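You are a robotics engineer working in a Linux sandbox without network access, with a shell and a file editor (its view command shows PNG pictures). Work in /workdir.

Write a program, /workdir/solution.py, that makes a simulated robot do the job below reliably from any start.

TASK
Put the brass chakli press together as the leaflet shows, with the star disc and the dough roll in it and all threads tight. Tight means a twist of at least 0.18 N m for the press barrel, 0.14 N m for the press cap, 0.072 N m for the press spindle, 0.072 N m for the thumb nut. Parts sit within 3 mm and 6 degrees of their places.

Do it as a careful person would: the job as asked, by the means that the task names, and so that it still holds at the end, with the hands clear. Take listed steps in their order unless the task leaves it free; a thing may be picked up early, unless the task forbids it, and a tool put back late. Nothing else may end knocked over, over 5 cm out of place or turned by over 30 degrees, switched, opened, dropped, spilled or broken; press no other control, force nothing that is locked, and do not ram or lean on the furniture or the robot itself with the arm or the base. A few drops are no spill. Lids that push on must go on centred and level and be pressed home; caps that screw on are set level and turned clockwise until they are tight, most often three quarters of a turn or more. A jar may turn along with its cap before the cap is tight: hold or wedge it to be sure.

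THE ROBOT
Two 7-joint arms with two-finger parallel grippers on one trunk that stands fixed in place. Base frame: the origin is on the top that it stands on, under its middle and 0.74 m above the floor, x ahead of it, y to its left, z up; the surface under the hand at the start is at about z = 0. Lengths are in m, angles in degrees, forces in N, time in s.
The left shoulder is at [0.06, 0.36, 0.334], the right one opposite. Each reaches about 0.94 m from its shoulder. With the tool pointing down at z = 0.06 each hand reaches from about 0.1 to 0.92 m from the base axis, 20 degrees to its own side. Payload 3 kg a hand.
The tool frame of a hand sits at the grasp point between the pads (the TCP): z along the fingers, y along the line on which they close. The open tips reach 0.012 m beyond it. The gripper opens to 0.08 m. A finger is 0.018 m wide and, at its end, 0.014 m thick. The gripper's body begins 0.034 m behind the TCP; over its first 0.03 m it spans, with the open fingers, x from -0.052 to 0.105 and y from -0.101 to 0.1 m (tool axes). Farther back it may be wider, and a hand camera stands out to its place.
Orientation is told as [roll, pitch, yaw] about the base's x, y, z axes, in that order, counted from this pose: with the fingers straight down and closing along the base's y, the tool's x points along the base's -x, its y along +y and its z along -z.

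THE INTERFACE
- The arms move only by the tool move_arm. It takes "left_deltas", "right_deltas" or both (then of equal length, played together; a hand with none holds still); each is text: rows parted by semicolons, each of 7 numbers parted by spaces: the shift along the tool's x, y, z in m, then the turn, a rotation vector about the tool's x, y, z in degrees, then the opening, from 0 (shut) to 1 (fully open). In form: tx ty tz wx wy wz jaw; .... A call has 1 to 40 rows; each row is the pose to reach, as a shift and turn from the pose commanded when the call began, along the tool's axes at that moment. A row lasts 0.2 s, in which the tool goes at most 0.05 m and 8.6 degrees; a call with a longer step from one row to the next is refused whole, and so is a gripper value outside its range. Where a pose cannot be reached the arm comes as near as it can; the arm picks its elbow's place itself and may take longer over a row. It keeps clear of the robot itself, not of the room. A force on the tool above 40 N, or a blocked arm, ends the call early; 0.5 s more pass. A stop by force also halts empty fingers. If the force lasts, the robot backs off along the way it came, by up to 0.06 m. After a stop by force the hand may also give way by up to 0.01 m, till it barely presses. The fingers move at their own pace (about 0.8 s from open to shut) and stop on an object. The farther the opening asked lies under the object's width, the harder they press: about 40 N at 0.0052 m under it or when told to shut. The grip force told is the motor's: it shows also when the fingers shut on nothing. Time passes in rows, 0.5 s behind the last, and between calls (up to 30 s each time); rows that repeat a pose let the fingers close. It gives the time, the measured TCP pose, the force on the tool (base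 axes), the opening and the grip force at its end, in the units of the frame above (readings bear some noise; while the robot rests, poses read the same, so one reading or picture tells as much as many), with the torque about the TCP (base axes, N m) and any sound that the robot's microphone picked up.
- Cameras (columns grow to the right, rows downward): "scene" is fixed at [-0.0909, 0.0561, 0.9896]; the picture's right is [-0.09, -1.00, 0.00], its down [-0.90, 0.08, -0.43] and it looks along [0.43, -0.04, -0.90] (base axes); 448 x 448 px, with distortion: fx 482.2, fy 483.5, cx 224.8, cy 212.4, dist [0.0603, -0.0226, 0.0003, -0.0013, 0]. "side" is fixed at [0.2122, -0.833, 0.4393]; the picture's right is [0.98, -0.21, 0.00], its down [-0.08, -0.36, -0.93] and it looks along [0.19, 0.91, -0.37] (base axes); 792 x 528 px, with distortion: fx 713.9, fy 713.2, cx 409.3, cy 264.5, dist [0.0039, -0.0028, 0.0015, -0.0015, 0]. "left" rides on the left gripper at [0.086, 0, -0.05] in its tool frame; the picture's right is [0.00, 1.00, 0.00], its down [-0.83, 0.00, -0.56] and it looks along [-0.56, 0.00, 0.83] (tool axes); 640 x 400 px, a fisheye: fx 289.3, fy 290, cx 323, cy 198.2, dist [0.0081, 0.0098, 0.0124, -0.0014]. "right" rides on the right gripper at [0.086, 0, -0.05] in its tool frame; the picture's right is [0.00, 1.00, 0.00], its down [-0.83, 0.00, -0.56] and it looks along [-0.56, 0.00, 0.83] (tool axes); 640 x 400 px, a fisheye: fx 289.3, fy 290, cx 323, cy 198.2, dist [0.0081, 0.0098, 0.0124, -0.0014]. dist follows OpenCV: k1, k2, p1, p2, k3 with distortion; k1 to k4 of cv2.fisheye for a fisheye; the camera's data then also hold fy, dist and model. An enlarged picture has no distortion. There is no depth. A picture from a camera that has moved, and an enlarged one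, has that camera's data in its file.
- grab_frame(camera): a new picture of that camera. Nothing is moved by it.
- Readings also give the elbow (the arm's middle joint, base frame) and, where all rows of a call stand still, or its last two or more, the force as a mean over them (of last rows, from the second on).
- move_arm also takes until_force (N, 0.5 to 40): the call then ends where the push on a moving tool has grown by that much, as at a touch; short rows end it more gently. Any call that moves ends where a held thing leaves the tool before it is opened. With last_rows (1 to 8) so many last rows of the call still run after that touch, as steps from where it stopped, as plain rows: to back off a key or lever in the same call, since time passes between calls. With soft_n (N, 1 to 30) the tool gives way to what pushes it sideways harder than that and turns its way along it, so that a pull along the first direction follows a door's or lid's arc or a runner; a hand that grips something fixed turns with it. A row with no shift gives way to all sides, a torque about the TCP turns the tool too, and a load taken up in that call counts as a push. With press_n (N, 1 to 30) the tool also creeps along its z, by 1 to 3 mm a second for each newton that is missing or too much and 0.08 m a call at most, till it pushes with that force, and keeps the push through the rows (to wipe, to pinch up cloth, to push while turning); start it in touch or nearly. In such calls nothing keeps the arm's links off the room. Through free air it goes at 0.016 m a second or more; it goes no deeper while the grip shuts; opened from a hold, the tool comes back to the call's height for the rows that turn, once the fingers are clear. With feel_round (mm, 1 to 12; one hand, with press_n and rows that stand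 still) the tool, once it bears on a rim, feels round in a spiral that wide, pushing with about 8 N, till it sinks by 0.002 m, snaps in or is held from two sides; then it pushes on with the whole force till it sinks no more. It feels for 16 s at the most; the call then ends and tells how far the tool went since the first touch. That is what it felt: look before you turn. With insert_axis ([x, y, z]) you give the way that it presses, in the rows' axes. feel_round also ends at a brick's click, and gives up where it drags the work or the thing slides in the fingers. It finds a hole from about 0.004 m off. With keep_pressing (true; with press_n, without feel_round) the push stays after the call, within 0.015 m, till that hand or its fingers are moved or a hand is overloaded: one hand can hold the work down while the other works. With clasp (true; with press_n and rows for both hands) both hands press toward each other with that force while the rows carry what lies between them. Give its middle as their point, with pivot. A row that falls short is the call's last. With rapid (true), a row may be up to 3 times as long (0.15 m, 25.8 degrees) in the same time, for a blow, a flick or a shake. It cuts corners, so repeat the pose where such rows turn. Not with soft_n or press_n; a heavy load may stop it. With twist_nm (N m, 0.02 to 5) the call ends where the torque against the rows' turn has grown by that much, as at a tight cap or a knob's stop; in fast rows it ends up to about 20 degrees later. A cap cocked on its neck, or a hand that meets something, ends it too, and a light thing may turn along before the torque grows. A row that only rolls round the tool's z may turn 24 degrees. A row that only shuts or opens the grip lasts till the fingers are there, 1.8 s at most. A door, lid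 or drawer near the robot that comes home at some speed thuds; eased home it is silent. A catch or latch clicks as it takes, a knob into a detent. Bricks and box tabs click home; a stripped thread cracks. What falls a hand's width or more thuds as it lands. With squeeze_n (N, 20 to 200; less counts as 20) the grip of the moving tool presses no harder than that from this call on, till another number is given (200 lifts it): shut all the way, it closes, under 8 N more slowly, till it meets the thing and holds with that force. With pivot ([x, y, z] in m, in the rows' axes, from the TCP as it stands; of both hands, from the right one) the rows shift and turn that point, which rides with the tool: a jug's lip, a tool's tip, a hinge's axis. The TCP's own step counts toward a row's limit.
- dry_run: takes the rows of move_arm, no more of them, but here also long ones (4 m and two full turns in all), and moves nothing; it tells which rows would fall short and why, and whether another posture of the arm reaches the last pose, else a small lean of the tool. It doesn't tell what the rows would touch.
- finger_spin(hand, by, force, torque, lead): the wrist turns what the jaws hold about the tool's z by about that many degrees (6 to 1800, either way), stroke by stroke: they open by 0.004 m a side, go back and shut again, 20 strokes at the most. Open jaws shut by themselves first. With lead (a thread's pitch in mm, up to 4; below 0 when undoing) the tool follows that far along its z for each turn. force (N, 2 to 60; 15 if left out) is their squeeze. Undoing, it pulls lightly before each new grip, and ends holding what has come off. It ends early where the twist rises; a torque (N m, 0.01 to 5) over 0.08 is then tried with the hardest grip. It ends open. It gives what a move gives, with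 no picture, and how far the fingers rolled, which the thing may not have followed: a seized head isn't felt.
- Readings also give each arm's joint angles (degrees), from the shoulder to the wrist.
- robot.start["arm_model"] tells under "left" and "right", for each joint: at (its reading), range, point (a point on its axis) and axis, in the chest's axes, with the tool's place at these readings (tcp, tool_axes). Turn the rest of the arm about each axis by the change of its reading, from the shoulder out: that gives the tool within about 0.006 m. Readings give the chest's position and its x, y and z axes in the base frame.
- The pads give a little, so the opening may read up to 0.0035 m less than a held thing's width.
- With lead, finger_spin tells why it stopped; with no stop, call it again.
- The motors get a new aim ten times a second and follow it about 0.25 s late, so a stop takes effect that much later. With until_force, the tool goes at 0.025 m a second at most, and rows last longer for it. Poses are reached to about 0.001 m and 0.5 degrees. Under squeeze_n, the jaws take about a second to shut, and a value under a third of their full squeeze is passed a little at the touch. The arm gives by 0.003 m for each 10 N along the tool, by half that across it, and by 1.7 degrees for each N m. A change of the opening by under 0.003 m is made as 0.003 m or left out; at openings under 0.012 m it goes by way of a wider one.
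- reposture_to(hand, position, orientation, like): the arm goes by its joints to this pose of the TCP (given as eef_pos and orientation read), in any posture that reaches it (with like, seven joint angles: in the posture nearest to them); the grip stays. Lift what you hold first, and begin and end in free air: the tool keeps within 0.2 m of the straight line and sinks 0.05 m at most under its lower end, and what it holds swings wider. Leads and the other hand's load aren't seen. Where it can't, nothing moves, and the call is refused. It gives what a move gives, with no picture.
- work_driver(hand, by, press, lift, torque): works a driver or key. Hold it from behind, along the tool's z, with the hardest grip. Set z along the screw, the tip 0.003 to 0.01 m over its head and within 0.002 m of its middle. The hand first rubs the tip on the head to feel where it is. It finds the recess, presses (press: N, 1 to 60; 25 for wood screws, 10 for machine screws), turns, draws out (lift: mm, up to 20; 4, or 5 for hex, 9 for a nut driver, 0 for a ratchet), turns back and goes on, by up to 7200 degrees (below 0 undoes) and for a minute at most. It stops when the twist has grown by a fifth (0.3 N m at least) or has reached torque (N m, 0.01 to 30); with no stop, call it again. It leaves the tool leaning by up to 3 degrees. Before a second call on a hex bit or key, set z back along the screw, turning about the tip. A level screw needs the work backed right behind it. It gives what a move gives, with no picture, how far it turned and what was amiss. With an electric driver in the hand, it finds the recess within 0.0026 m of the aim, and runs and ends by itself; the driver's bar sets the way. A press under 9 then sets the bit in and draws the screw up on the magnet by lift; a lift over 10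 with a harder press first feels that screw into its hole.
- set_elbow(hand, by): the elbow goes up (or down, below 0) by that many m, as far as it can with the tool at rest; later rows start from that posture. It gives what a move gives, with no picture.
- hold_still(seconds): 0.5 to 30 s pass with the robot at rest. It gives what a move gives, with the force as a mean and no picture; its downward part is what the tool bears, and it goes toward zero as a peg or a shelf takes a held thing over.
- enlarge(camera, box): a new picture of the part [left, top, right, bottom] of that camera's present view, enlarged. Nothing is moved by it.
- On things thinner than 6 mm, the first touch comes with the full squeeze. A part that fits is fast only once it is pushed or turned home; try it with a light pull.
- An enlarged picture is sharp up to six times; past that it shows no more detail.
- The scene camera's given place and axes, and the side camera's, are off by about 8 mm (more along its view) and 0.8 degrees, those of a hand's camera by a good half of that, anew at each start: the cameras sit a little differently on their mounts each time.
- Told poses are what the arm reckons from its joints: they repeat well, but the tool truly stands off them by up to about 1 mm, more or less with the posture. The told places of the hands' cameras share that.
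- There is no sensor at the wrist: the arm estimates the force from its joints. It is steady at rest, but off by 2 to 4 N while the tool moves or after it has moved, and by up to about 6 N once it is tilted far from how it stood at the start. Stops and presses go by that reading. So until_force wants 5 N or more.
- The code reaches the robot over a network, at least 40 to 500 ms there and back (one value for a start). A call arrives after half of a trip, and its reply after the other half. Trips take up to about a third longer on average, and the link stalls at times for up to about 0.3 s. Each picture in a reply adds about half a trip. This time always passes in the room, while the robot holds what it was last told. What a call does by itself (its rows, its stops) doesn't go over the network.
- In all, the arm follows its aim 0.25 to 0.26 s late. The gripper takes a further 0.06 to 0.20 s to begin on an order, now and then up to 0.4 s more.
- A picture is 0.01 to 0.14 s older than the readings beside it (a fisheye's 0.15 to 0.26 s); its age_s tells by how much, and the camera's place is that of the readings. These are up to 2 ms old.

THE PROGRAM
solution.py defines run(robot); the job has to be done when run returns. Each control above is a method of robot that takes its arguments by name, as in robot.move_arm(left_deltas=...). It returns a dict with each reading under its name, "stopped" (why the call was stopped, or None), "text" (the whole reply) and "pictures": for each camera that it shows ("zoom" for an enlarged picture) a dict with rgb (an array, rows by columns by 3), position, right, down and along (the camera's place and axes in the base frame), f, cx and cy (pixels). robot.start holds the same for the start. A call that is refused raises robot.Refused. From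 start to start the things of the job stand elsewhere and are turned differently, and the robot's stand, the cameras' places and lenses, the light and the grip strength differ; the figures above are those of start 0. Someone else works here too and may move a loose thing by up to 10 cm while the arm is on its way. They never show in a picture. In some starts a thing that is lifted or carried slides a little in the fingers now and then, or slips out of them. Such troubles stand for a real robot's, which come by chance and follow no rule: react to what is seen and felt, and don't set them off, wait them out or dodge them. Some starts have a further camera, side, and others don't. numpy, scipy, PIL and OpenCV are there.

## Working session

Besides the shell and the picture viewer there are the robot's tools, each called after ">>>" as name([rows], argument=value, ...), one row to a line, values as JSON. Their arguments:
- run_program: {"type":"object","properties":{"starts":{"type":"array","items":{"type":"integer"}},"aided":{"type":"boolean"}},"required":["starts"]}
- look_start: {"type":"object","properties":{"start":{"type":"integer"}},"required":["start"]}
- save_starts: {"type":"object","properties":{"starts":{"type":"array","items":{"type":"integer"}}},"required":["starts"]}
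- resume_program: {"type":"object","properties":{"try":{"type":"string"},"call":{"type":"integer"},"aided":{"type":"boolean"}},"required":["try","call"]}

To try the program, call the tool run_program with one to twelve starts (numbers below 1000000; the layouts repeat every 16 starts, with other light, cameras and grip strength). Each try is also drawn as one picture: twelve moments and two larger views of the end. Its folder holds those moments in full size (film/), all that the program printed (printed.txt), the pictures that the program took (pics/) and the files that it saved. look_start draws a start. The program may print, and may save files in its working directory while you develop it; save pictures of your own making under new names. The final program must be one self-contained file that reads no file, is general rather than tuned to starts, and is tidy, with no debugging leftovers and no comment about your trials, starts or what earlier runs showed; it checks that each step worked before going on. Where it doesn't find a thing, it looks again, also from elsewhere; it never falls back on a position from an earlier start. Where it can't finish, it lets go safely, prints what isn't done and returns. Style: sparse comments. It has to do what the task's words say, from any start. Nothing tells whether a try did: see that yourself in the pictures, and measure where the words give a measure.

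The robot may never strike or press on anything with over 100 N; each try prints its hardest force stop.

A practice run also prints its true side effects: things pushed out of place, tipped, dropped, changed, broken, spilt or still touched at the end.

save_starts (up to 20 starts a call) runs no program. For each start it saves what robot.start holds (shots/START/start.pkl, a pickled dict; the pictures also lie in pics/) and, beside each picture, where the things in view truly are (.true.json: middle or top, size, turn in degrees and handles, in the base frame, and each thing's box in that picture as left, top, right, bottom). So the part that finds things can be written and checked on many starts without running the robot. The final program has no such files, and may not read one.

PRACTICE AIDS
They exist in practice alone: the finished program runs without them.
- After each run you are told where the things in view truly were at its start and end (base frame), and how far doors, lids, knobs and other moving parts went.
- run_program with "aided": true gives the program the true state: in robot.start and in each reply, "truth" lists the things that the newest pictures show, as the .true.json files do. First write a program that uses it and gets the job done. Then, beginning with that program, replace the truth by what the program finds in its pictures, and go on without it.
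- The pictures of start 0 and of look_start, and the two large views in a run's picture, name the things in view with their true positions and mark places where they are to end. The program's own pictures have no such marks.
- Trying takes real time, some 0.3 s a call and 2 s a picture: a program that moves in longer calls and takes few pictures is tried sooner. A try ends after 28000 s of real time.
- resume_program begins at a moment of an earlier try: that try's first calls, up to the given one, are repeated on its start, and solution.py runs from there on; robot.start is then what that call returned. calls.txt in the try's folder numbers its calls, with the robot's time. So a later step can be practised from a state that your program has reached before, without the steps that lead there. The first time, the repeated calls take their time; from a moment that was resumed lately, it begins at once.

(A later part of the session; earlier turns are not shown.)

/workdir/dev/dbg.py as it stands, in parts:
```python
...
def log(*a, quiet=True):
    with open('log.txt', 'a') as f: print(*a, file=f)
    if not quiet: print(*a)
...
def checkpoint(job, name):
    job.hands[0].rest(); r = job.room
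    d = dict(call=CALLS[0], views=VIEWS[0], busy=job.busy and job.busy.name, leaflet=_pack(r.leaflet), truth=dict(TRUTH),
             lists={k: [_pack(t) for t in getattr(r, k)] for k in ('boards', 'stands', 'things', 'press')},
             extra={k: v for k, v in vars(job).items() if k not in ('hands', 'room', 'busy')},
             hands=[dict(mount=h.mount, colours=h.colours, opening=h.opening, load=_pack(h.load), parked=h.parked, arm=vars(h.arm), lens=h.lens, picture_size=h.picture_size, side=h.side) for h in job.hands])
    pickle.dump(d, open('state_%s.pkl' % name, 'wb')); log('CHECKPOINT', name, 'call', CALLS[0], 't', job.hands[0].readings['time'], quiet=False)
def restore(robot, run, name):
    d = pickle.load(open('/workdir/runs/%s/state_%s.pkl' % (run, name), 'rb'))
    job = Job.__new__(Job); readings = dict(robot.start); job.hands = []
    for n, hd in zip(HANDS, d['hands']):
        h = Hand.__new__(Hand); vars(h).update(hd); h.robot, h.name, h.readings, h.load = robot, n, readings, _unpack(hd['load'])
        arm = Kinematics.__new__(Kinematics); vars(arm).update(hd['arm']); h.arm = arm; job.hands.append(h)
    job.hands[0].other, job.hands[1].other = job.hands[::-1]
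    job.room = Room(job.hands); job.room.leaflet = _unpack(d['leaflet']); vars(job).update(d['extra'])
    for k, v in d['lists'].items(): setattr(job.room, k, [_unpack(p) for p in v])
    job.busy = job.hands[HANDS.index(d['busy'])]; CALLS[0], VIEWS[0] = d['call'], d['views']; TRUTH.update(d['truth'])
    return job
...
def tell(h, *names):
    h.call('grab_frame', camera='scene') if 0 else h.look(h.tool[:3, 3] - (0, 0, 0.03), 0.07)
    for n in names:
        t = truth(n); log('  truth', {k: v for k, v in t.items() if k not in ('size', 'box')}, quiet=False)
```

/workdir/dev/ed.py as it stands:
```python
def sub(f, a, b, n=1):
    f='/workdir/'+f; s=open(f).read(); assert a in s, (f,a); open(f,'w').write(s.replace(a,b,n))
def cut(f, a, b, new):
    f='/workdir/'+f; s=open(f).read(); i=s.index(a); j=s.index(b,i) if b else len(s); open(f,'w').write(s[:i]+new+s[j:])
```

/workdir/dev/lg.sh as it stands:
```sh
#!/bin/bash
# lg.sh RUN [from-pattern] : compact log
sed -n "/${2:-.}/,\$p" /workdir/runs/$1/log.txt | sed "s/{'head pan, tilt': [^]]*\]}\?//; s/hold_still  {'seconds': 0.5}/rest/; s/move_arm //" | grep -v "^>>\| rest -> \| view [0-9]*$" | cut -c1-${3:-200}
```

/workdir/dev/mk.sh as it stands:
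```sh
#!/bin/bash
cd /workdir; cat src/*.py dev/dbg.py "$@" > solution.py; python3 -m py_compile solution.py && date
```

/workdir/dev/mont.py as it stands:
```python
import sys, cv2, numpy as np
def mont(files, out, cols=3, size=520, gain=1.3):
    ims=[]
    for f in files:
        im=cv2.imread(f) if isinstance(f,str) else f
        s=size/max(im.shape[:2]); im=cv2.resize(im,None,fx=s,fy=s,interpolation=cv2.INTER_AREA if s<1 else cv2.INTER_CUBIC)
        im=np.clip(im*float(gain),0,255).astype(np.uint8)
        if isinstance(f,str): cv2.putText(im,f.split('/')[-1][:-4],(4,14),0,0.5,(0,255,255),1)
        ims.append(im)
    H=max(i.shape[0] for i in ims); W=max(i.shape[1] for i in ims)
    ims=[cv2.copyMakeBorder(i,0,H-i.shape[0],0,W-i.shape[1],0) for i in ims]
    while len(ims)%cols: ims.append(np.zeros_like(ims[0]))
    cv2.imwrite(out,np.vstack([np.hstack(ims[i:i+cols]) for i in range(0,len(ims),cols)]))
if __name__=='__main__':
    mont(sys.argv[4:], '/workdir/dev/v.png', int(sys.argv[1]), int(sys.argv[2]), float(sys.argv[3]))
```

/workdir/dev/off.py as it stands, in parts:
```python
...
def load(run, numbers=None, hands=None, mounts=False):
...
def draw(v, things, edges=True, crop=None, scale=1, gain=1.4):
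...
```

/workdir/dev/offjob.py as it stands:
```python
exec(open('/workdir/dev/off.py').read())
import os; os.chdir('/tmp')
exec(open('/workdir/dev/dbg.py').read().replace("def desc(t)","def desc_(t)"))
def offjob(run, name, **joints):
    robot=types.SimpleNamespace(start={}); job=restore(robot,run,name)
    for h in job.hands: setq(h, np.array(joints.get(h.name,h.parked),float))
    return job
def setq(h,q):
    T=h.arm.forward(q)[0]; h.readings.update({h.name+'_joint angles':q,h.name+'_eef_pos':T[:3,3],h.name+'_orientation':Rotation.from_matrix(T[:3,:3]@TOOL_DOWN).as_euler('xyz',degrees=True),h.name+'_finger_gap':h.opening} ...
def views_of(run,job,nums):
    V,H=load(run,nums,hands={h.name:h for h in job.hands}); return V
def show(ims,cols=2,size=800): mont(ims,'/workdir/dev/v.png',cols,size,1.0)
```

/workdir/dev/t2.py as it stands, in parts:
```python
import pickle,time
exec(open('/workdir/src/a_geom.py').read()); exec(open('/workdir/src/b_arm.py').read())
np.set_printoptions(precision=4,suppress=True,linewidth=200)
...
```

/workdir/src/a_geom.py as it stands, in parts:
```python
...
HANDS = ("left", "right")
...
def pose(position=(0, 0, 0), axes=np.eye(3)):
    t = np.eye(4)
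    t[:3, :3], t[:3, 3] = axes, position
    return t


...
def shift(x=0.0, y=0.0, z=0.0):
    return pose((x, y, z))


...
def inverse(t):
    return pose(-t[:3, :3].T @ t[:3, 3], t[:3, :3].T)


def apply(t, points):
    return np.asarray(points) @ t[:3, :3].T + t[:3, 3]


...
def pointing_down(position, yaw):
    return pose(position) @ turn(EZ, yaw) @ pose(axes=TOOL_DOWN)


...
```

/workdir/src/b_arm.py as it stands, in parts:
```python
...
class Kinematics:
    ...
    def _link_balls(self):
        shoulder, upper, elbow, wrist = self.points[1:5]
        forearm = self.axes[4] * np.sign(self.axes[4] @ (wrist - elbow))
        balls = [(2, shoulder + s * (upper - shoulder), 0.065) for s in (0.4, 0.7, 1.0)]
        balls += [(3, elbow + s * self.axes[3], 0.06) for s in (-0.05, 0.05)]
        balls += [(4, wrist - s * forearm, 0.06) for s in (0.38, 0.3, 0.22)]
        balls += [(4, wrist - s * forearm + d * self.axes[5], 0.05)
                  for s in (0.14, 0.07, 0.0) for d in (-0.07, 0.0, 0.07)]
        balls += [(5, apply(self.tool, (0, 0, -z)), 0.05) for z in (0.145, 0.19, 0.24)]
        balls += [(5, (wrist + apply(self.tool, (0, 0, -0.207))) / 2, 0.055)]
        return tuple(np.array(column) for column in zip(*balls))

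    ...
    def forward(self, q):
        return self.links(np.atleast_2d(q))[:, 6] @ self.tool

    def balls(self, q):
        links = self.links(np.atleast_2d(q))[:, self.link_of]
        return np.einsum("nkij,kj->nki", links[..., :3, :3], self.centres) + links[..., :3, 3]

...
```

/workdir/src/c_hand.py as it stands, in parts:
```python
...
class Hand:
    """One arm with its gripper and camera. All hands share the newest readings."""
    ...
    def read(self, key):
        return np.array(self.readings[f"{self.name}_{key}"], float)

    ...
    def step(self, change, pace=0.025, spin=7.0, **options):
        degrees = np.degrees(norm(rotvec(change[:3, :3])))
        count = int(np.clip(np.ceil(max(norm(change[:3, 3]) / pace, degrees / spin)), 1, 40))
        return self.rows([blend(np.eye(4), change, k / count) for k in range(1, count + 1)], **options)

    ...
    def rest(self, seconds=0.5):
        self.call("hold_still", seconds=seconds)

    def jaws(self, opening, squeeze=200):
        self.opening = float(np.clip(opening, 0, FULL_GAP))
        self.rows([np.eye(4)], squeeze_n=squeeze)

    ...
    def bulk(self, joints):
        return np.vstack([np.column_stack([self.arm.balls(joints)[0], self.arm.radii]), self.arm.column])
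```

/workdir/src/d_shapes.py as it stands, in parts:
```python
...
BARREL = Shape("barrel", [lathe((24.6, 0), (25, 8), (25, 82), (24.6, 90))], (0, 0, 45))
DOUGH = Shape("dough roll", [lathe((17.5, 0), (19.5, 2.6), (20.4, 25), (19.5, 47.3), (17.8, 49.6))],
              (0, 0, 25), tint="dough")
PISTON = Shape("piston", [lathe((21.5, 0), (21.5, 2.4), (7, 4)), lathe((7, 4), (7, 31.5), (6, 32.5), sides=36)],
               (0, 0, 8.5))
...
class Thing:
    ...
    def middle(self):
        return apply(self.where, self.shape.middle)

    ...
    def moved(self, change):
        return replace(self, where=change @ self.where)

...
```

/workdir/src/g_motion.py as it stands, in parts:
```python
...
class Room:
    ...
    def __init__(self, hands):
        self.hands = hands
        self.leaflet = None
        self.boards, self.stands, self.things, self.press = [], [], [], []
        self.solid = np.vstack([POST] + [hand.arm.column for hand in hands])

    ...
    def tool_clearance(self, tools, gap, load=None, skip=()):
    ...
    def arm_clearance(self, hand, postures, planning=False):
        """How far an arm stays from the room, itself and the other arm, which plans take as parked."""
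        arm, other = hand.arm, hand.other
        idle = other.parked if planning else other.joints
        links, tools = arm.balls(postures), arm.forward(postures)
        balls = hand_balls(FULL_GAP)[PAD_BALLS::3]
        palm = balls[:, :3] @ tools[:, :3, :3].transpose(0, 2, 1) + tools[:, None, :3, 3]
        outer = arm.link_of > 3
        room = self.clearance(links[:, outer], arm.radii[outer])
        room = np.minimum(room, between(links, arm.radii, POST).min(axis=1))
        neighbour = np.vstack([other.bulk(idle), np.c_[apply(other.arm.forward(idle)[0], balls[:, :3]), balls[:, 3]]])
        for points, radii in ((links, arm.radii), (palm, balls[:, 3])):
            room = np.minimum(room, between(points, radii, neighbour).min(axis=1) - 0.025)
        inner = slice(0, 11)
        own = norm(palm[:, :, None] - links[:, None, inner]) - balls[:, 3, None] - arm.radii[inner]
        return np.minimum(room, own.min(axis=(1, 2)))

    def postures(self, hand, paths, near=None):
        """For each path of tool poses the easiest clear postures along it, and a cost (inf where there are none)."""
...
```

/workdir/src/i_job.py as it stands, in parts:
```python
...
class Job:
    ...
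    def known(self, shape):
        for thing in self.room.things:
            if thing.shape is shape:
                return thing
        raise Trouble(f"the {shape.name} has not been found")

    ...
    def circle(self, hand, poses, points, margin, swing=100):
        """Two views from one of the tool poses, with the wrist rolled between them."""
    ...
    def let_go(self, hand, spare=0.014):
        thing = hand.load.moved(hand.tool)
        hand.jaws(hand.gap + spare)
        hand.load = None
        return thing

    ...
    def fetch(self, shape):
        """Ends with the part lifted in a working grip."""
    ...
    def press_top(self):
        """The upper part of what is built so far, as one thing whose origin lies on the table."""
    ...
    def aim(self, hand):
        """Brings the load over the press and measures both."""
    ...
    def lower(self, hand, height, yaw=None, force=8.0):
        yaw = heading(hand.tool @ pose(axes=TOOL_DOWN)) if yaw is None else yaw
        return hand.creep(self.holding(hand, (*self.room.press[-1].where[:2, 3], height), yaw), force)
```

```bash
cd /workdir
cat > dev/e8.py <<'EOF'
def run(robot):
    job = restore(robot, '013_start12', 'barrel_tight'); room = job.room; h = job.busy
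    h.jaws(0.064); h.load = None; h.step(shift(z=-0.07), pace=0.015)
    room.press.append(Thing(BARREL, room.press[0].where @ shift(z=0.005)))
    h = job.fetch(DOUGH); job.aim(h); checkpoint(job, 'dough_aimed')
    log('touch', job.lower(h, 0.061, force=5)); job.let_go(h, 0.01); h.step(shift(z=-0.05), pace=0.015); h.rest(); tell(h, 'dough', 'barrel')
    room.press.append(Thing(DOUGH, room.press[0].where @ shift(z=0.005))); checkpoint(job, 'dough')
    h = job.fetch(PISTON); job.aim(h); checkpoint(job, 'piston_aimed')
    log('touch', job.lower(h, 0.098, force=5)); log('touch', job.lower(h, 0.075, force=5)); checkpoint(job, 'piston_in')
EOF
dev/mk.sh dev/e8.py
```

```text
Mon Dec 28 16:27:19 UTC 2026
```

>>> resume_program(try="runs/013_start12", call=203, aided=true)

```text
start 12: the program crashed; ended at 341 s after 36 calls; force stops 0; side effects: none; picture: runs/014_start12/film.png
truly, at the start (base frame, m): press ring middle [0.285, 0.03, 0.007], turned -90.0 degrees; star disc middle [0.365, 0.245, 0.023], turned -90.0 degrees; dough roll middle [0.279, 0.235, 0.033], turned 11.0 degrees; press piston middle [0.229, 0.332, 0.025], turned -54.0 degrees; press crank middle [0.401, -0.197, 0.03], turned 25.0 degrees; press barrel middle [0.387, -0.121, 0.033], turned 62.0 degrees; press cap middle [0.245, -0.13, 0.022], turned 158.0 degrees; press spindle middle [0.36, -0.25, 0.059], turned 90.0 degrees; thumb nut middle [0.228, -0.23, 0.017], turned -64.0 degrees; chakli press leaflet middle [0.581, 0.002, 0.133], turned -91.0 degrees; sieve disc middle [0.365, 0.175, 0.023], turned -90.0 degrees; white crank board middle [0.305, -0.185, 0.022], turned -90.0 degrees; ribbon disc middle [0.365, 0.315, 0.023], turned -90.0 degrees; white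 disc board middle [0.305, 0.245, 0.011], turned -90.0 degrees
truly, at the end (base frame, m): press ring middle [0.285, 0.031, 0.007], turned -161.0 degrees; dough roll middle [0.286, 0.031, 0.03], turned -129.0 degrees; press piston middle [0.229, 0.332, 0.025], turned -54.0 degrees; press crank middle [0.401, -0.197, 0.03], turned 25.0 degrees; press barrel middle [0.285, 0.031, 0.05], turned -73.0 degrees; press cap middle [0.245, -0.13, 0.022], turned 158.0 degrees; press spindle middle [0.36, -0.25, 0.059], turned 90.0 degrees; thumb nut middle [0.228, -0.23, 0.017], turned -64.0 degrees; sieve disc middle [0.365, 0.175, 0.023], turned -90.0 degrees; white crank board middle [0.305, -0.185, 0.022], turned -90.0 degrees; white disc board middle [0.305, 0.245, 0.011], turned -90.0 degrees; chakli press leaflet middle [0.581, 0.002, 0.133], turned -91.0 degrees; ribbon disc middle [0.365, 0.315, 0.023], turned -90.0 degrees
CHECKPOINT dough_aimed call 230 t 324.3
  truth {'name': 'dough roll', 'centre': [0.286, 0.031, 0.03], 'yaw': -129.0, 'tilt': 0, 'foot_top_z': [0.005, 0.055]}
  truth {'name': 'press barrel', 'centre': [0.285, 0.031, 0.05], 'yaw': -73.0, 'tilt': 0, 'foot_top_z': [0.005, 0.095]}
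CHECKPOINT dough call 238 t 336.8
Traceback (most recent call last):
  File "solution.py", line 1585, in run
    h = job.fetch(PISTON); job.aim(h); checkpoint(job, 'piston_aimed')
  File "solution.py", line 1560, in g
    try: r = f(self, *a, **k)
             ~^^^^^^^^^^^^^^^
  File "solution.py", line 1431, in fetch
    thing, views = self.inspect(hand, self.known(shape))
                   ~~~~~~~~~~~~^^^^^^^^^^^^^^^^^^^^^^^^^
  File "solution.py", line 1560, in g
    try: r = f(self, *a, **k)
             ~^^^^^^^^^^^^^^^
  File "solution.py", line 1357, in inspect
    views = self.circle(hand, poses, lambda: thing.points[::5], 0.022)
  File "solution.py", line 1346, in circle
    raise Trouble(f"the {hand.name} hand cannot get to look from close by")
<run_path>.Trouble: the right hand cannot get to look from close by
```

```bash
cd /workdir; dev/lg.sh $(ls runs | tail -1) . 180 | sed 's/ 0 0 0 0 0 / /' | grep -v reposture
```

```text
   #204 1 rows to 0 0.8 {'squeeze_n': 200} -> r t288.3 p[0.2869, 0.0336, 0.0649] o[-0.1, -0.3, 59.5] F[-0.6, -0.9, -0.5] Tz-0.15 gap0.0640 g0 q[32, 19, 24, 145, -24, 19, 
   #205 5 rows to 0 0 -0.07 0 0 0 0.8  -> r t289.9 p[0.2843, 0.0303, 0.1264] o[-0.1, 0.1, 59.5] F[-0.1, 0.1, -0.4] Tz0.03 gap0.0640 g0 q[25, 8, 34, 147, -9, 27, 7]  
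<< plan_pick 0.2s dough roll foot [278.4 235.2   7. ] lean 0.2 axis [0.003 0.003 1.   ] head -0.0 q 0.95 | pick right cost 0.4 around 120 slant 0 open 56
   #206 1 rows to 0 1 {'squeeze_n': 200} -> r t291.1 p[0.2843, 0.0304, 0.1262] o[-0.1, 0.1, 59.5] F[-0.4, 0.1, -0.4] Tz0.04 gap0.0801 g0 q[25, 8, 34, 147, -9, 27, 7]  
      fit(inspect) dough roll foot [278.5 235.8   7.5] lean 0.1 axis [-0.    -0.002  1.   ] head -1.5 q 1.00
<< inspect 0.3s dough roll foot [278.5 235.8   7.5] lean 0.1 axis [-0.    -0.002  1.   ] head -0.0 q 1.00
<< plan_pick 0.2s dough roll foot [278.5 235.8   7.5] lean 0.1 axis [-0.    -0.002  1.   ] head -0.0 q 1.00 | pick right cost 0.4 around 120 slant 0 open 56
   #213 1 rows to 0 0.69 {'squeeze_n': 200} -> r t300.5 p[0.279, 0.2351, 0.1267] o[0.1, 0.0, 19.8] F[0.3, -0.9, 0.0] Tz0.11 gap0.0561 g0 q[69, 30, 0, 108, 0, 41, 50]  
      fit(pick_up) dough roll foot [278.3 235.9   7.2] lean 0.2 axis [ 0.001 -0.003  1.   ] head -0.0 q 1.00
      fit(pick_up) dough roll foot [278.4 235.8   7.4] lean 0.1 axis [ 0.    -0.002  1.   ] head -0.1 q 1.00
   #217 9 rows to -0.0006 0.0005 0.0409 -0.06 -0.02 -0.04 0.69 {'until_force': 8.0} -> r t307.3 p[0.2779, 0.2358, 0.0648] o[-0.1, -0.1, 119.9] F[0.6, -0.3, -0.5] Tz-0.12 gap0.0561 
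   #218 4 rows to 0.0002 -0.0003 0.0064 -0.06 -0.02 -0.04 0.69 {'until_force': 8.0} -> r t308.7 p[0.2779, 0.236, 0.0582] o[-0.1, -0.1, 119.9] F[0.1, 0.3, -0.6] Tz-0.07 gap0.0561 g0
   #219 2 rows to 0.0005 -0.0003 0.0027 -0.06 -0.02 -0.04 0.69 {'until_force': 8.0} -> r t309.7 p[0.2793, 0.2351, 0.0557] o[-0.1, -0.1, 119.9] F[-0.3, 0.3, -0.5] Tz-0.08 gap0.0561 
   #220 1 rows to 0 0.46 {'squeeze_n': 200} -> r t310.9 p[0.2792, 0.2352, 0.0556] o[-0.1, -0.1, 119.9] F[-0.3, 0.2, -0.4] Tz-0.09 gap0.0359 g2 q[58, 39, 12, 107, -13, 35,
   #222 2 rows to -0 -0 -0.012 0 0 0 0.46  -> r t313.1 p[0.2792, 0.2347, 0.0671] o[-0.1, -0.1, 119.9] F[0.2, -0.2, -1.4] Tz-0.18 gap0.0359 g2 q[57, 38, 13, 108, -13, 36, -42]  
   #223 4 rows to -0.0001 -0.0001 -0.058 0 0 0 0.46  -> r t314.5 p[0.279, 0.2349, 0.1248] o[-0.1, -0.1, 119.9] F[0.5, -0.6, -1.0] Tz-0.17 gap0.0359 g2 q[56, 31, 15, 108, -11, 42, -
<< pick_up 0.1s 
<< fetch 0.8s 
      fit(measure_load) dough roll foot [-2.9  0.2 47.7] lean 172.3 axis [ 0.135 -0.002 -0.991] head -60.3 q 0.64
<< measure_load 0.1s dough roll foot [-2.9  0.2 47.7] lean 172.3 axis [ 0.135 -0.002 -0.991] head -60.3 q 0.64
      fit(aim) press      foot [285.7  31.8  -0.1] lean 0.0 axis [-0. -0.  1.] head -0.0 q 0.79
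<< aim 0.3s press      foot [285.7  31.8  -0.1] lean 0.0 axis [-0. -0.  1.] head -0.0 q 0.79
CHECKPOINT dough_aimed call 230 t 324.3
   #231 21 rows to -0.0028 0.0014 0.103 0.12 7.85 -0.01 0.46 {'until_force': 5} -> r t329.3 p[0.2888, 0.0304, 0.1177] o[0.0, 8.0, -19.9] F[0.4, -0.2, -2.1] Tz-0.13 gap0.0359 g2 q[3
   #232 4 rows to -0.0009 0.0001 0.006 0.12 -0.25 0 0.46 {'until_force': 5} -> r t330.7 p[0.2889, 0.0308, 0.1114] o[-0.2, 7.6, -20.0] F[0.0, -0.5, -2.0] Tz-0.11 gap0.0359 g2 q[35, 
   #233 2 rows to -0.0006 -0.0002 0.0027 -0.07 0.15 -0.1 0.46 {'until_force': 5} -> r t331.9 p[0.289, 0.0302, 0.1087] o[-0.1, 7.6, -20.0] F[0.5, 0.2, -1.6] Tz-0.13 gap0.0359 g2 q[3
<< lower 0.0s 
touch False
   #234 1 rows to 0 0.57 {'squeeze_n': 200} -> r t333.0 p[0.2888, 0.0303, 0.1086] o[-0.1, 7.6, -20.0] F[0.5, -0.1, -0.9] Tz-0.12 gap0.0460 g0 q[35, 11, 23, 145, 7, 27, 71
<< let_go 0.0s dough roll foot [285.8  31.5  61.1] lean 0.1 axis [-0.002  0.001  1.   ] head -139.9 q 0.64
   #235 4 rows to 0 0 -0.05 0 0 0 0.57  -> r t334.4 p[0.295, 0.028, 0.1585] o[-0.1, 7.5, -19.9] F[-0.4, 0.3, -1.6] Tz-0.07 gap0.0460 g0 q[33, 3, 24, 145, 11, 35, 68]  
  truth {'name': 'dough roll', 'centre': [0.286, 0.031, 0.03], 'yaw': -129.0, 'tilt': 0, 'foot_top_z': [0.005, 0.055]}
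  truth {'name': 'press barrel', 'centre': [0.285, 0.031, 0.05], 'yaw': -73.0, 'tilt': 0, 'foot_top_z': [0.005, 0.095]}
CHECKPOINT dough call 238 t 336.8
<< plan_pick 2.4s piston     foot [228.  332.1   7.6] lean 0.2 axis [-0.001  0.003  1.   ] head 0.0 q 0.96 | pick right cost 1.0 around 135 slant -20 open 30
   #239 1 rows to 0 1 {'squeeze_n': 200} -> r t340.5 p[0.295, 0.0281, 0.1581] o[-0.1, 7.6, -19.9] F[-0.5, 0.0, -1.5] Tz-0.05 gap0.0799 g0 q[33, 3, 24, 145, 11, 35, 68]  
<< inspect TROUBLE the right hand cannot get to look from close by
<< fetch TROUBLE the right hand cannot get to look from close by
```

```bash
cd /workdir && cat > dev/t12.py <<'EOF'
exec(open('/workdir/dev/offjob.py').read())
job=offjob('014_start12','dough'); L,R=job.hands; room=job.room
V=views_of('014_start12',job,range(1,200)[:0])
t=job.known(PISTON)
for p,y in (((0.24,0.48,0.53),0),((0.25,0.56,0.5),20),((0.2,0.5,0.68),0),((0.25,0.42,0.72),0),((0.14,0.6,0.55),-45),((0.18,0.57,0.62),-45)):
  q,s=L.arm.postures([pointing_down(p,-y)]); L.parked=np.append(q[0,s.argmin(),:6],-45); out=[]
  for z in (0.043,0.11,0.16,0.24):
    T=np.array([pointing_down((*t.middle[:2],z),yaw) for yaw in range(0,360,40)])
    for h in (R,L):
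        q,c=h.arm.postures(T); q=q[np.arange(len(T)),c.argmin(1)]; ok=np.isfinite(c.min(1))
        out.append((h.name[0],z,int(ok.sum()),np.round(room.arm_clearance(h,q[ok],True).max()*1000) if ok.any() else None, int(np.isfinite(room.postures(h,T[:,None])[1]).sum())))
  print(p,np.round(L.parked),[o for o in out if o[0]=='r'])
print([o for o in out if o[0]=='l'])
print(np.round(room.tool_clearance([pointing_down((*t.middle[:2],0.043),yaw) for yaw in range(0,360,40)],0.03)*1000))
import glob
nums=sorted(int(f[-7:-4]) for f in glob.glob('/workdir/runs/014_start12/v*.pkl')); print(nums)
job=offjob('014_start12','dough_aimed'); R=job.hands[1]
V=views_of('014_start12',job,nums[-3:])
show([draw(v,[R.load.moved(v.tool),job.press_top()],scale=2) for v in V[:2]]+[draw(V[2],[])],3,660)
EOF
python3 dev/t12.py
```

```text
(0.24, 0.48, 0.53) [-23. -59.  -5. 135.  -4. 103. -45.] [('r', 0.043, 9, np.float64(-13.0), 0), ('r', 0.11, 9, np.float64(-14.0), 0), ('r', 0.16, 9, np.float64(-8.0), 0), ('r', 0.24, 8, np.float64(16.0), 1)]
(0.25, 0.56, 0.5) [-30. -51.  -9. 136.  -7.  94. -45.] [('r', 0.043, 9, np.float64(-13.0), 0), ('r', 0.11, 9, np.float64(-14.0), 0), ('r', 0.16, 9, np.float64(-8.0), 0), ('r', 0.24, 8, np.float64(16.0), 1)]
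(0.2, 0.5, 0.68) [-22. -47.  -8. 104.  -7. 123. -45.] [('r', 0.043, 9, np.float64(-13.0), 0), ('r', 0.11, 9, np.float64(-14.0), 0), ('r', 0.16, 9, np.float64(-8.0), 0), ('r', 0.24, 8, np.float64(16.0), 1)]
(0.25, 0.42, 0.72) [-11. -41.  -2.  93.  -2. 128. -45.] [('r', 0.043, 9, np.float64(-13.0), 0), ('r', 0.11, 9, np.float64(-14.0), 0), ('r', 0.16, 9, np.float64(-8.0), 0), ('r', 0.24, 8, np.float64(16.0), 1)]
(0.14, 0.6, 0.55) [-45. -53. -13. 129. -11. 104. -45.] [('r', 0.043, 9, np.float64(-13.0), 0), ('r', 0.11, 9, np.float64(-14.0), 0), ('r', 0.16, 9, np.float64(-8.0), 0), ('r', 0.24, 8, np.float64(16.0), 1)]
(0.18, 0.57, 0.62) [-35. -48. -11. 115.  -9. 113. -45.] [('r', 0.043, 9, np.float64(-13.0), 0), ('r', 0.11, 9, np.float64(-14.0), 0), ('r', 0.16, 9, np.float64(-8.0), 0), ('r', 0.24, 8, np.float64(16.0), 1)]
[('l', 0.043, 0, None, 0), ('l', 0.11, 0, None, 0), ('l', 0.16, 0, None, 0), ('l', 0.24, 0, None, 0)]
[-21.   8.  -9.   8.   8.   8.  -6.  -7.   0.]
[49, 50, 51, 52, 53, 54]
```

View /workdir/dev/v.png

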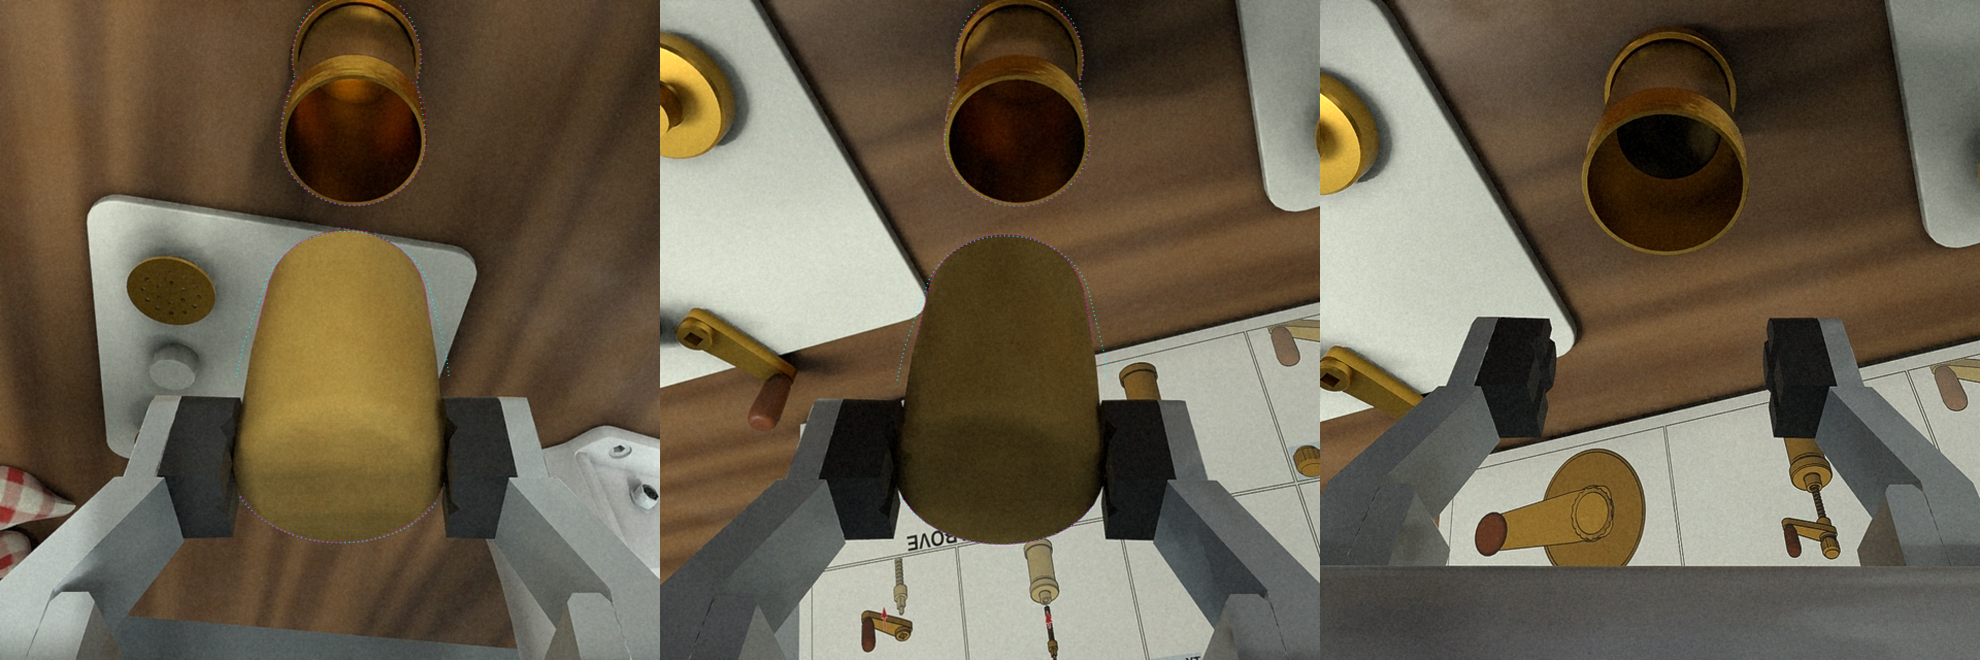

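```bash
cd /workdir && cat > /tmp/p.py <<'EOF'
exec(open('/workdir/dev/ed.py').read())
sub('src/b_arm.py','''        balls = [(2, shoulder + s''','''        balls = [(0, shoulder + s * self.axes[1], 0.055) for s in (-0.075, 0.075)]
        balls += [(2, shoulder + s''')
sub('src/g_motion.py','''neighbour = np.vstack([other.bulk(idle), np.c_[apply(other.arm.forward(idle)[0], balls[:, :3]), balls[:, 3]]])''',
'''neighbour = np.vstack([np.c_[other.arm.balls(idle)[0], other.arm.radii],
                               np.c_[apply(other.arm.forward(idle)[0], balls[:, :3]), balls[:, 3]]])''')
sub('src/g_motion.py','.min(axis=1) - 0.025)','.min(axis=1) - 0.012)')
sub('src/g_motion.py','inner = slice(0, 11)','inner = slice(0, 13)')
sub('dev/dbg.py',"vars(arm).update(hd['arm']); h.arm = arm;","arm.__init__(_start()['arm_model'][n], pose(_start()['chest position'], np.array(_start()['chest axes']).T)) if 0 else vars(arm).update(hd['arm']); arm.link_of, arm.centres, arm.radii = arm._link_balls(); h.arm = arm;")
EOF
python3 /tmp/p.py; sed -i "s/arm.__init__(_start().*if 0 else //" dev/dbg.py; python3 - <<'EOF'
exec(open('/workdir/dev/offjob.py').read())
job=offjob('014_start12','dough'); L,R=job.hands; room=job.room
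t=job.known(PISTON)
for z in (0.043,0.11,0.16,0.24):
    T=np.array([pointing_down((*t.middle[:2],z),yaw) for yaw in range(0,360,40)])
    q,c=R.arm.postures(T); q=q[np.arange(len(T)),c.argmin(1)]
    print(z,np.round(room.arm_clearance(R,q,True)*1000), np.round(room.postures(R,T[:,None])[1],1))
print(R.arm.axes, R.arm.zero, L.arm.axes, L.arm.zero)
EOF
```

```text
0.043 [-17. -15. -13. -11. -10.  -8.  -6.   1. -66.] [inf inf inf inf inf inf inf inf inf]
0.11 [-49. -48. -47. -46. -45. -44. -43. -35. -81.] [inf inf inf inf inf inf inf inf inf]
0.16 [-44. -43. -42. -41. -41. -40. -39. -32. -70.] [inf inf inf inf inf inf inf inf inf]
0.24 [ 10.  14.  -4. -23.  15.  15.   6. -24.   3.] [1.5 1.2 inf inf 1.1 1.1 1.6 inf inf]
[[ 0.      0.      1.    ]
 [ 0.0045  1.      0.    ]
 [-0.1244  0.0006  0.9922]
 [ 0.001   1.     -0.0004]
 [ 0.8051 -0.0011 -0.5932]
 [ 0.0011  1.     -0.0003]
 [ 0.0001 -0.0003 -1.    ]] [ -0.28  -7.15   0.2  133.53   0.01  53.62  -0.11] [[ 0.      0.     -1.    ]
 [ 0.2311  0.9729  0.    ]
 [-0.0428  0.0102 -0.999 ]
 [ 0.3112  0.9503 -0.0037]
 [-0.8511  0.2805  0.4438]
 [ 0.3128  0.9498 -0.0004]
 [ 0.0009  0.0001  1.    ]] [ 13.39   2.52   4.78 113.83  -0.21  63.7   18.31]
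```

```bash
cd /workdir && cat > dev/t13.py <<'EOF'
exec(open('/workdir/dev/off.py').read())
ims=[]
for s,cam in ((0,'scene'),(0,'side'),(4,'scene'),(9,'scene')):
    st=pickle.load(open(f'/workdir/shots/{s}/start.pkl','rb')); rob=types.SimpleNamespace(start=st)
    if cam not in st['pictures']: continue
    p=st['pictures'][cam]; im=cv2.resize(p['rgb'][:,:,::-1],None,fx=2,fy=2,interpolation=cv2.INTER_CUBIC)
    C=pose(p['position'],np.column_stack([p['right'],p['down'],p['along']]))
    for n in HANDS:
        h=Hand(rob,n,dict(st))
        for k,b in enumerate(h.bulk(h.joints)):
            l=apply(inverse(C),b[:3])
            if l[2]>0.05: cv2.circle(im,tuple(np.int32(2*(np.array([p['cx'],p['cy']])+p['f']*l[:2]/l[2]))),int(2*p['f']*b[3]/l[2]),(0,255,0) if k<len(h.arm.radii) else (0,0,255),1,cv2.LINE_AA)
    ims.append(im)
mont(ims,'/workdir/dev/v.png',2,900,1.2)
EOF
python3 dev/t13.py
```

```text
(no output)
```

View /workdir/dev/v.png

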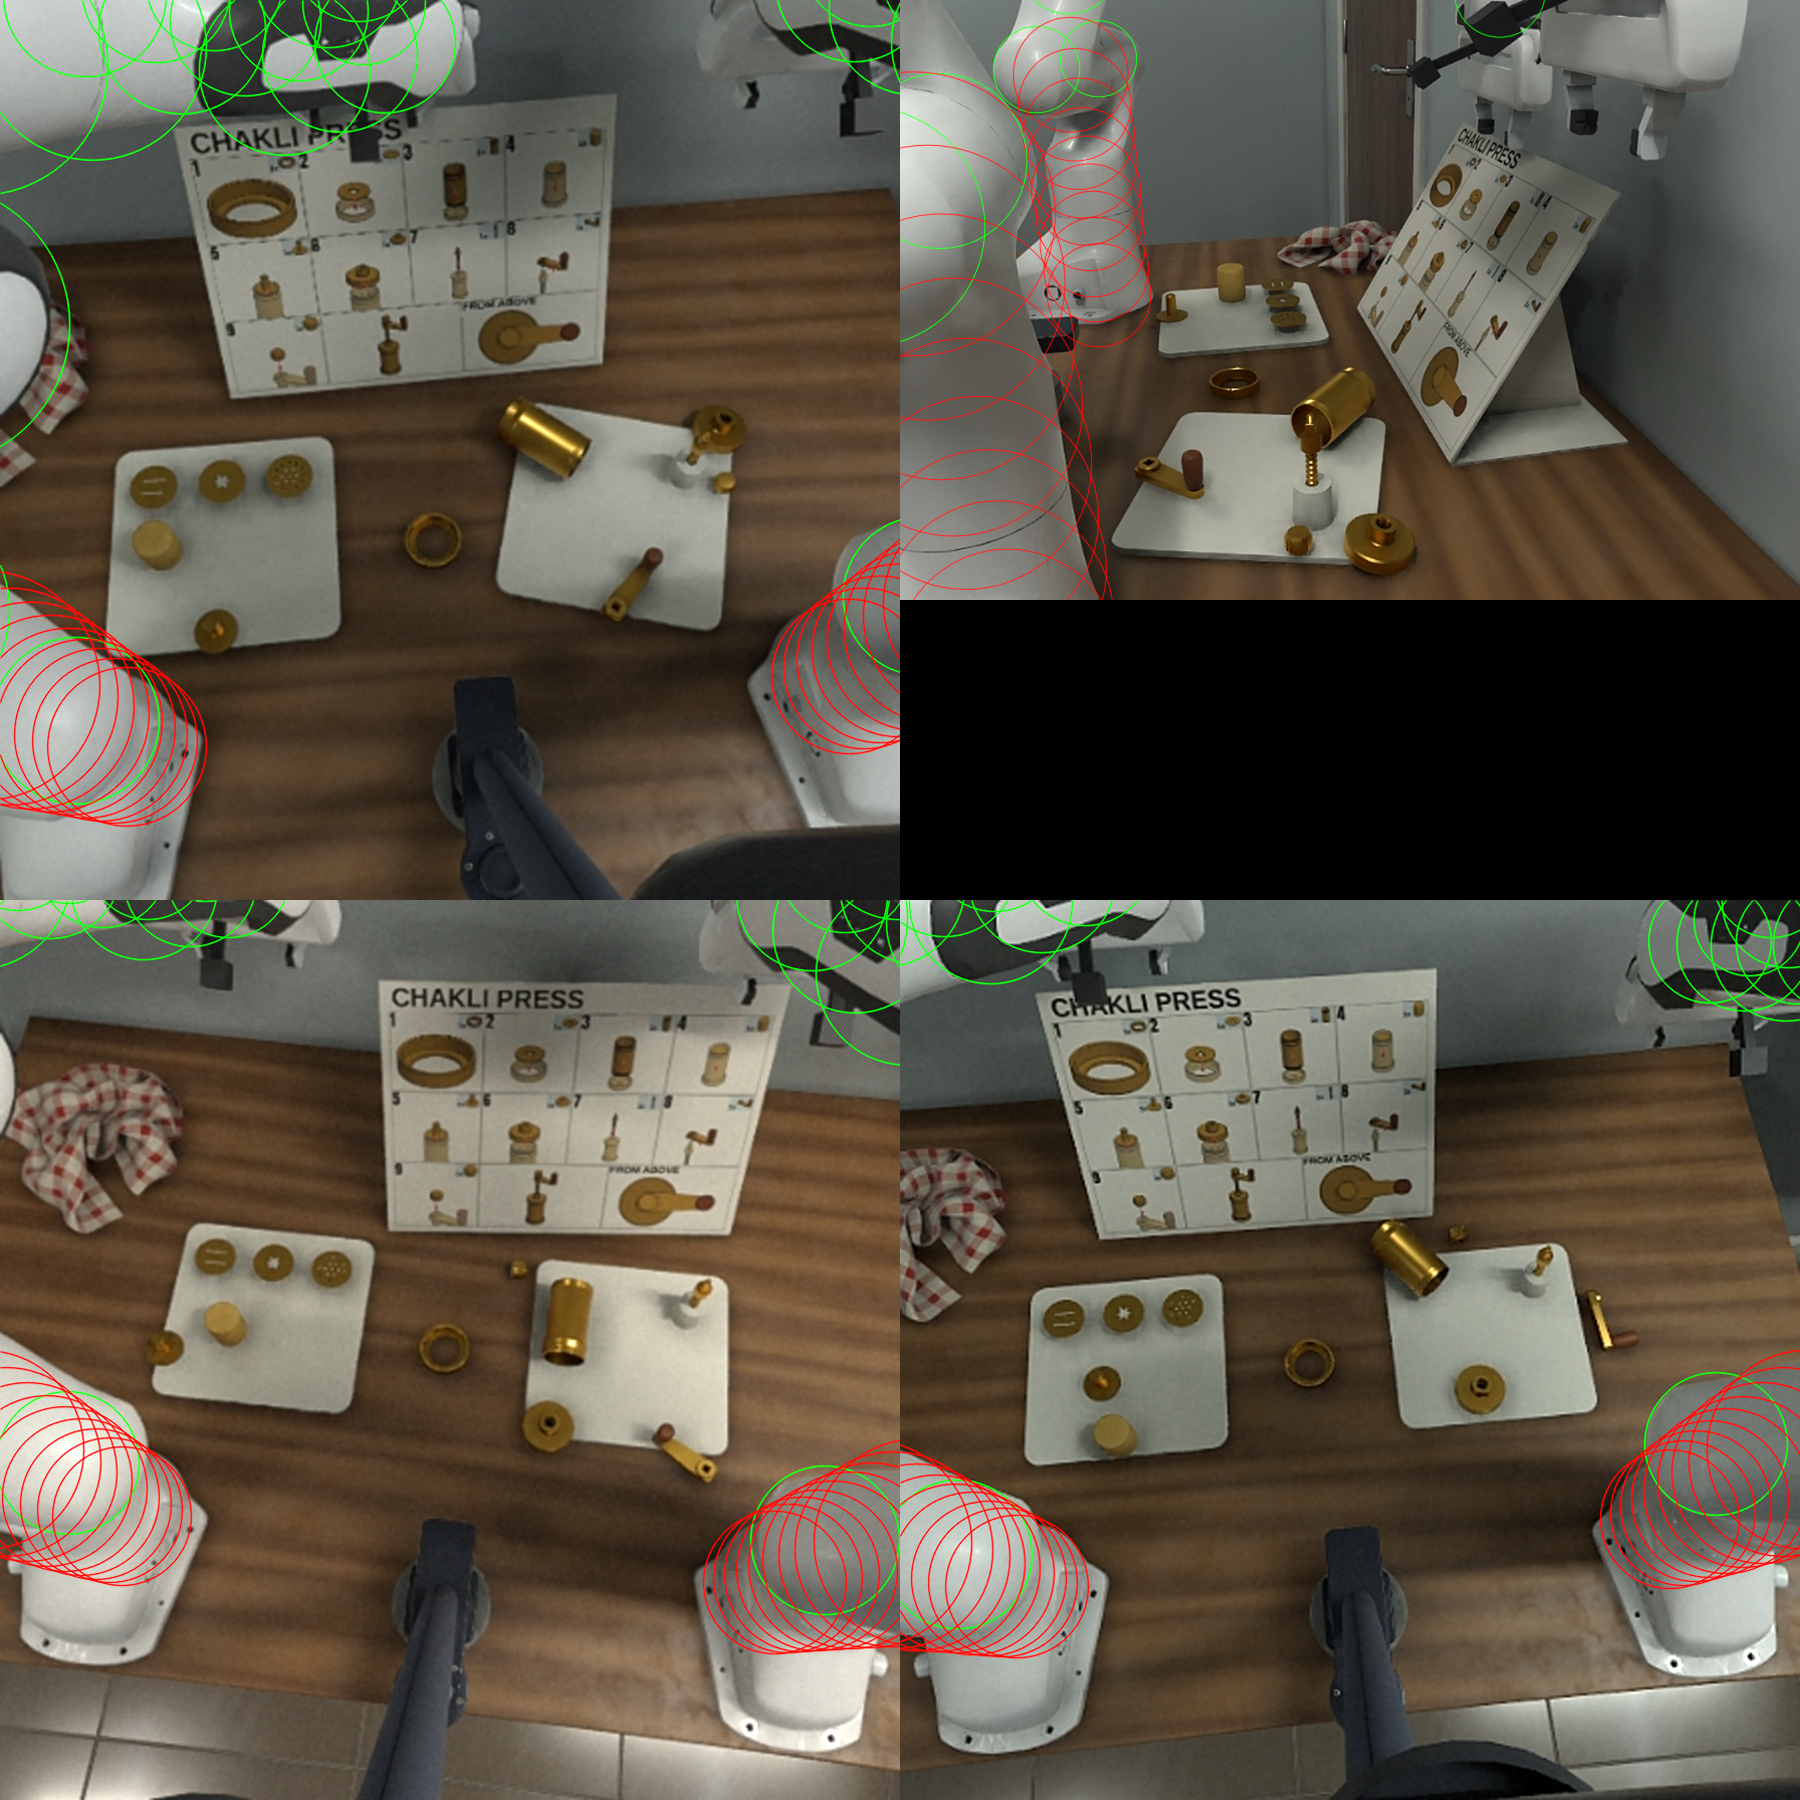

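```bash
cd /workdir && cat > dev/t13.py <<'EOF'
exec(open('/workdir/dev/off.py').read())
ims=[]
st=pickle.load(open(f'/workdir/shots/12/start.pkl','rb')); rob=types.SimpleNamespace(start=st)
for f,n,q in (('009_start12/film/11_180s.png','left',[66,38,5,99,-37,67,-39]),(sorted(glob.glob('/workdir/runs/014_start12/film/*'))[-1][14:],'right',[33, 3, 24, 145, 11, 35, 68])):
    p=st['pictures']['scene']; im=cv2.imread('/workdir/runs/'+f); print(im.shape); 
    ims.append(cv2.resize(im,None,fx=3,fy=3,interpolation=cv2.INTER_CUBIC))
mont(ims,'/workdir/dev/v.png',2,900,1.2)
EOF
python3 dev/t13.py
```

```text
(400, 640, 3)
(400, 640, 3)
```

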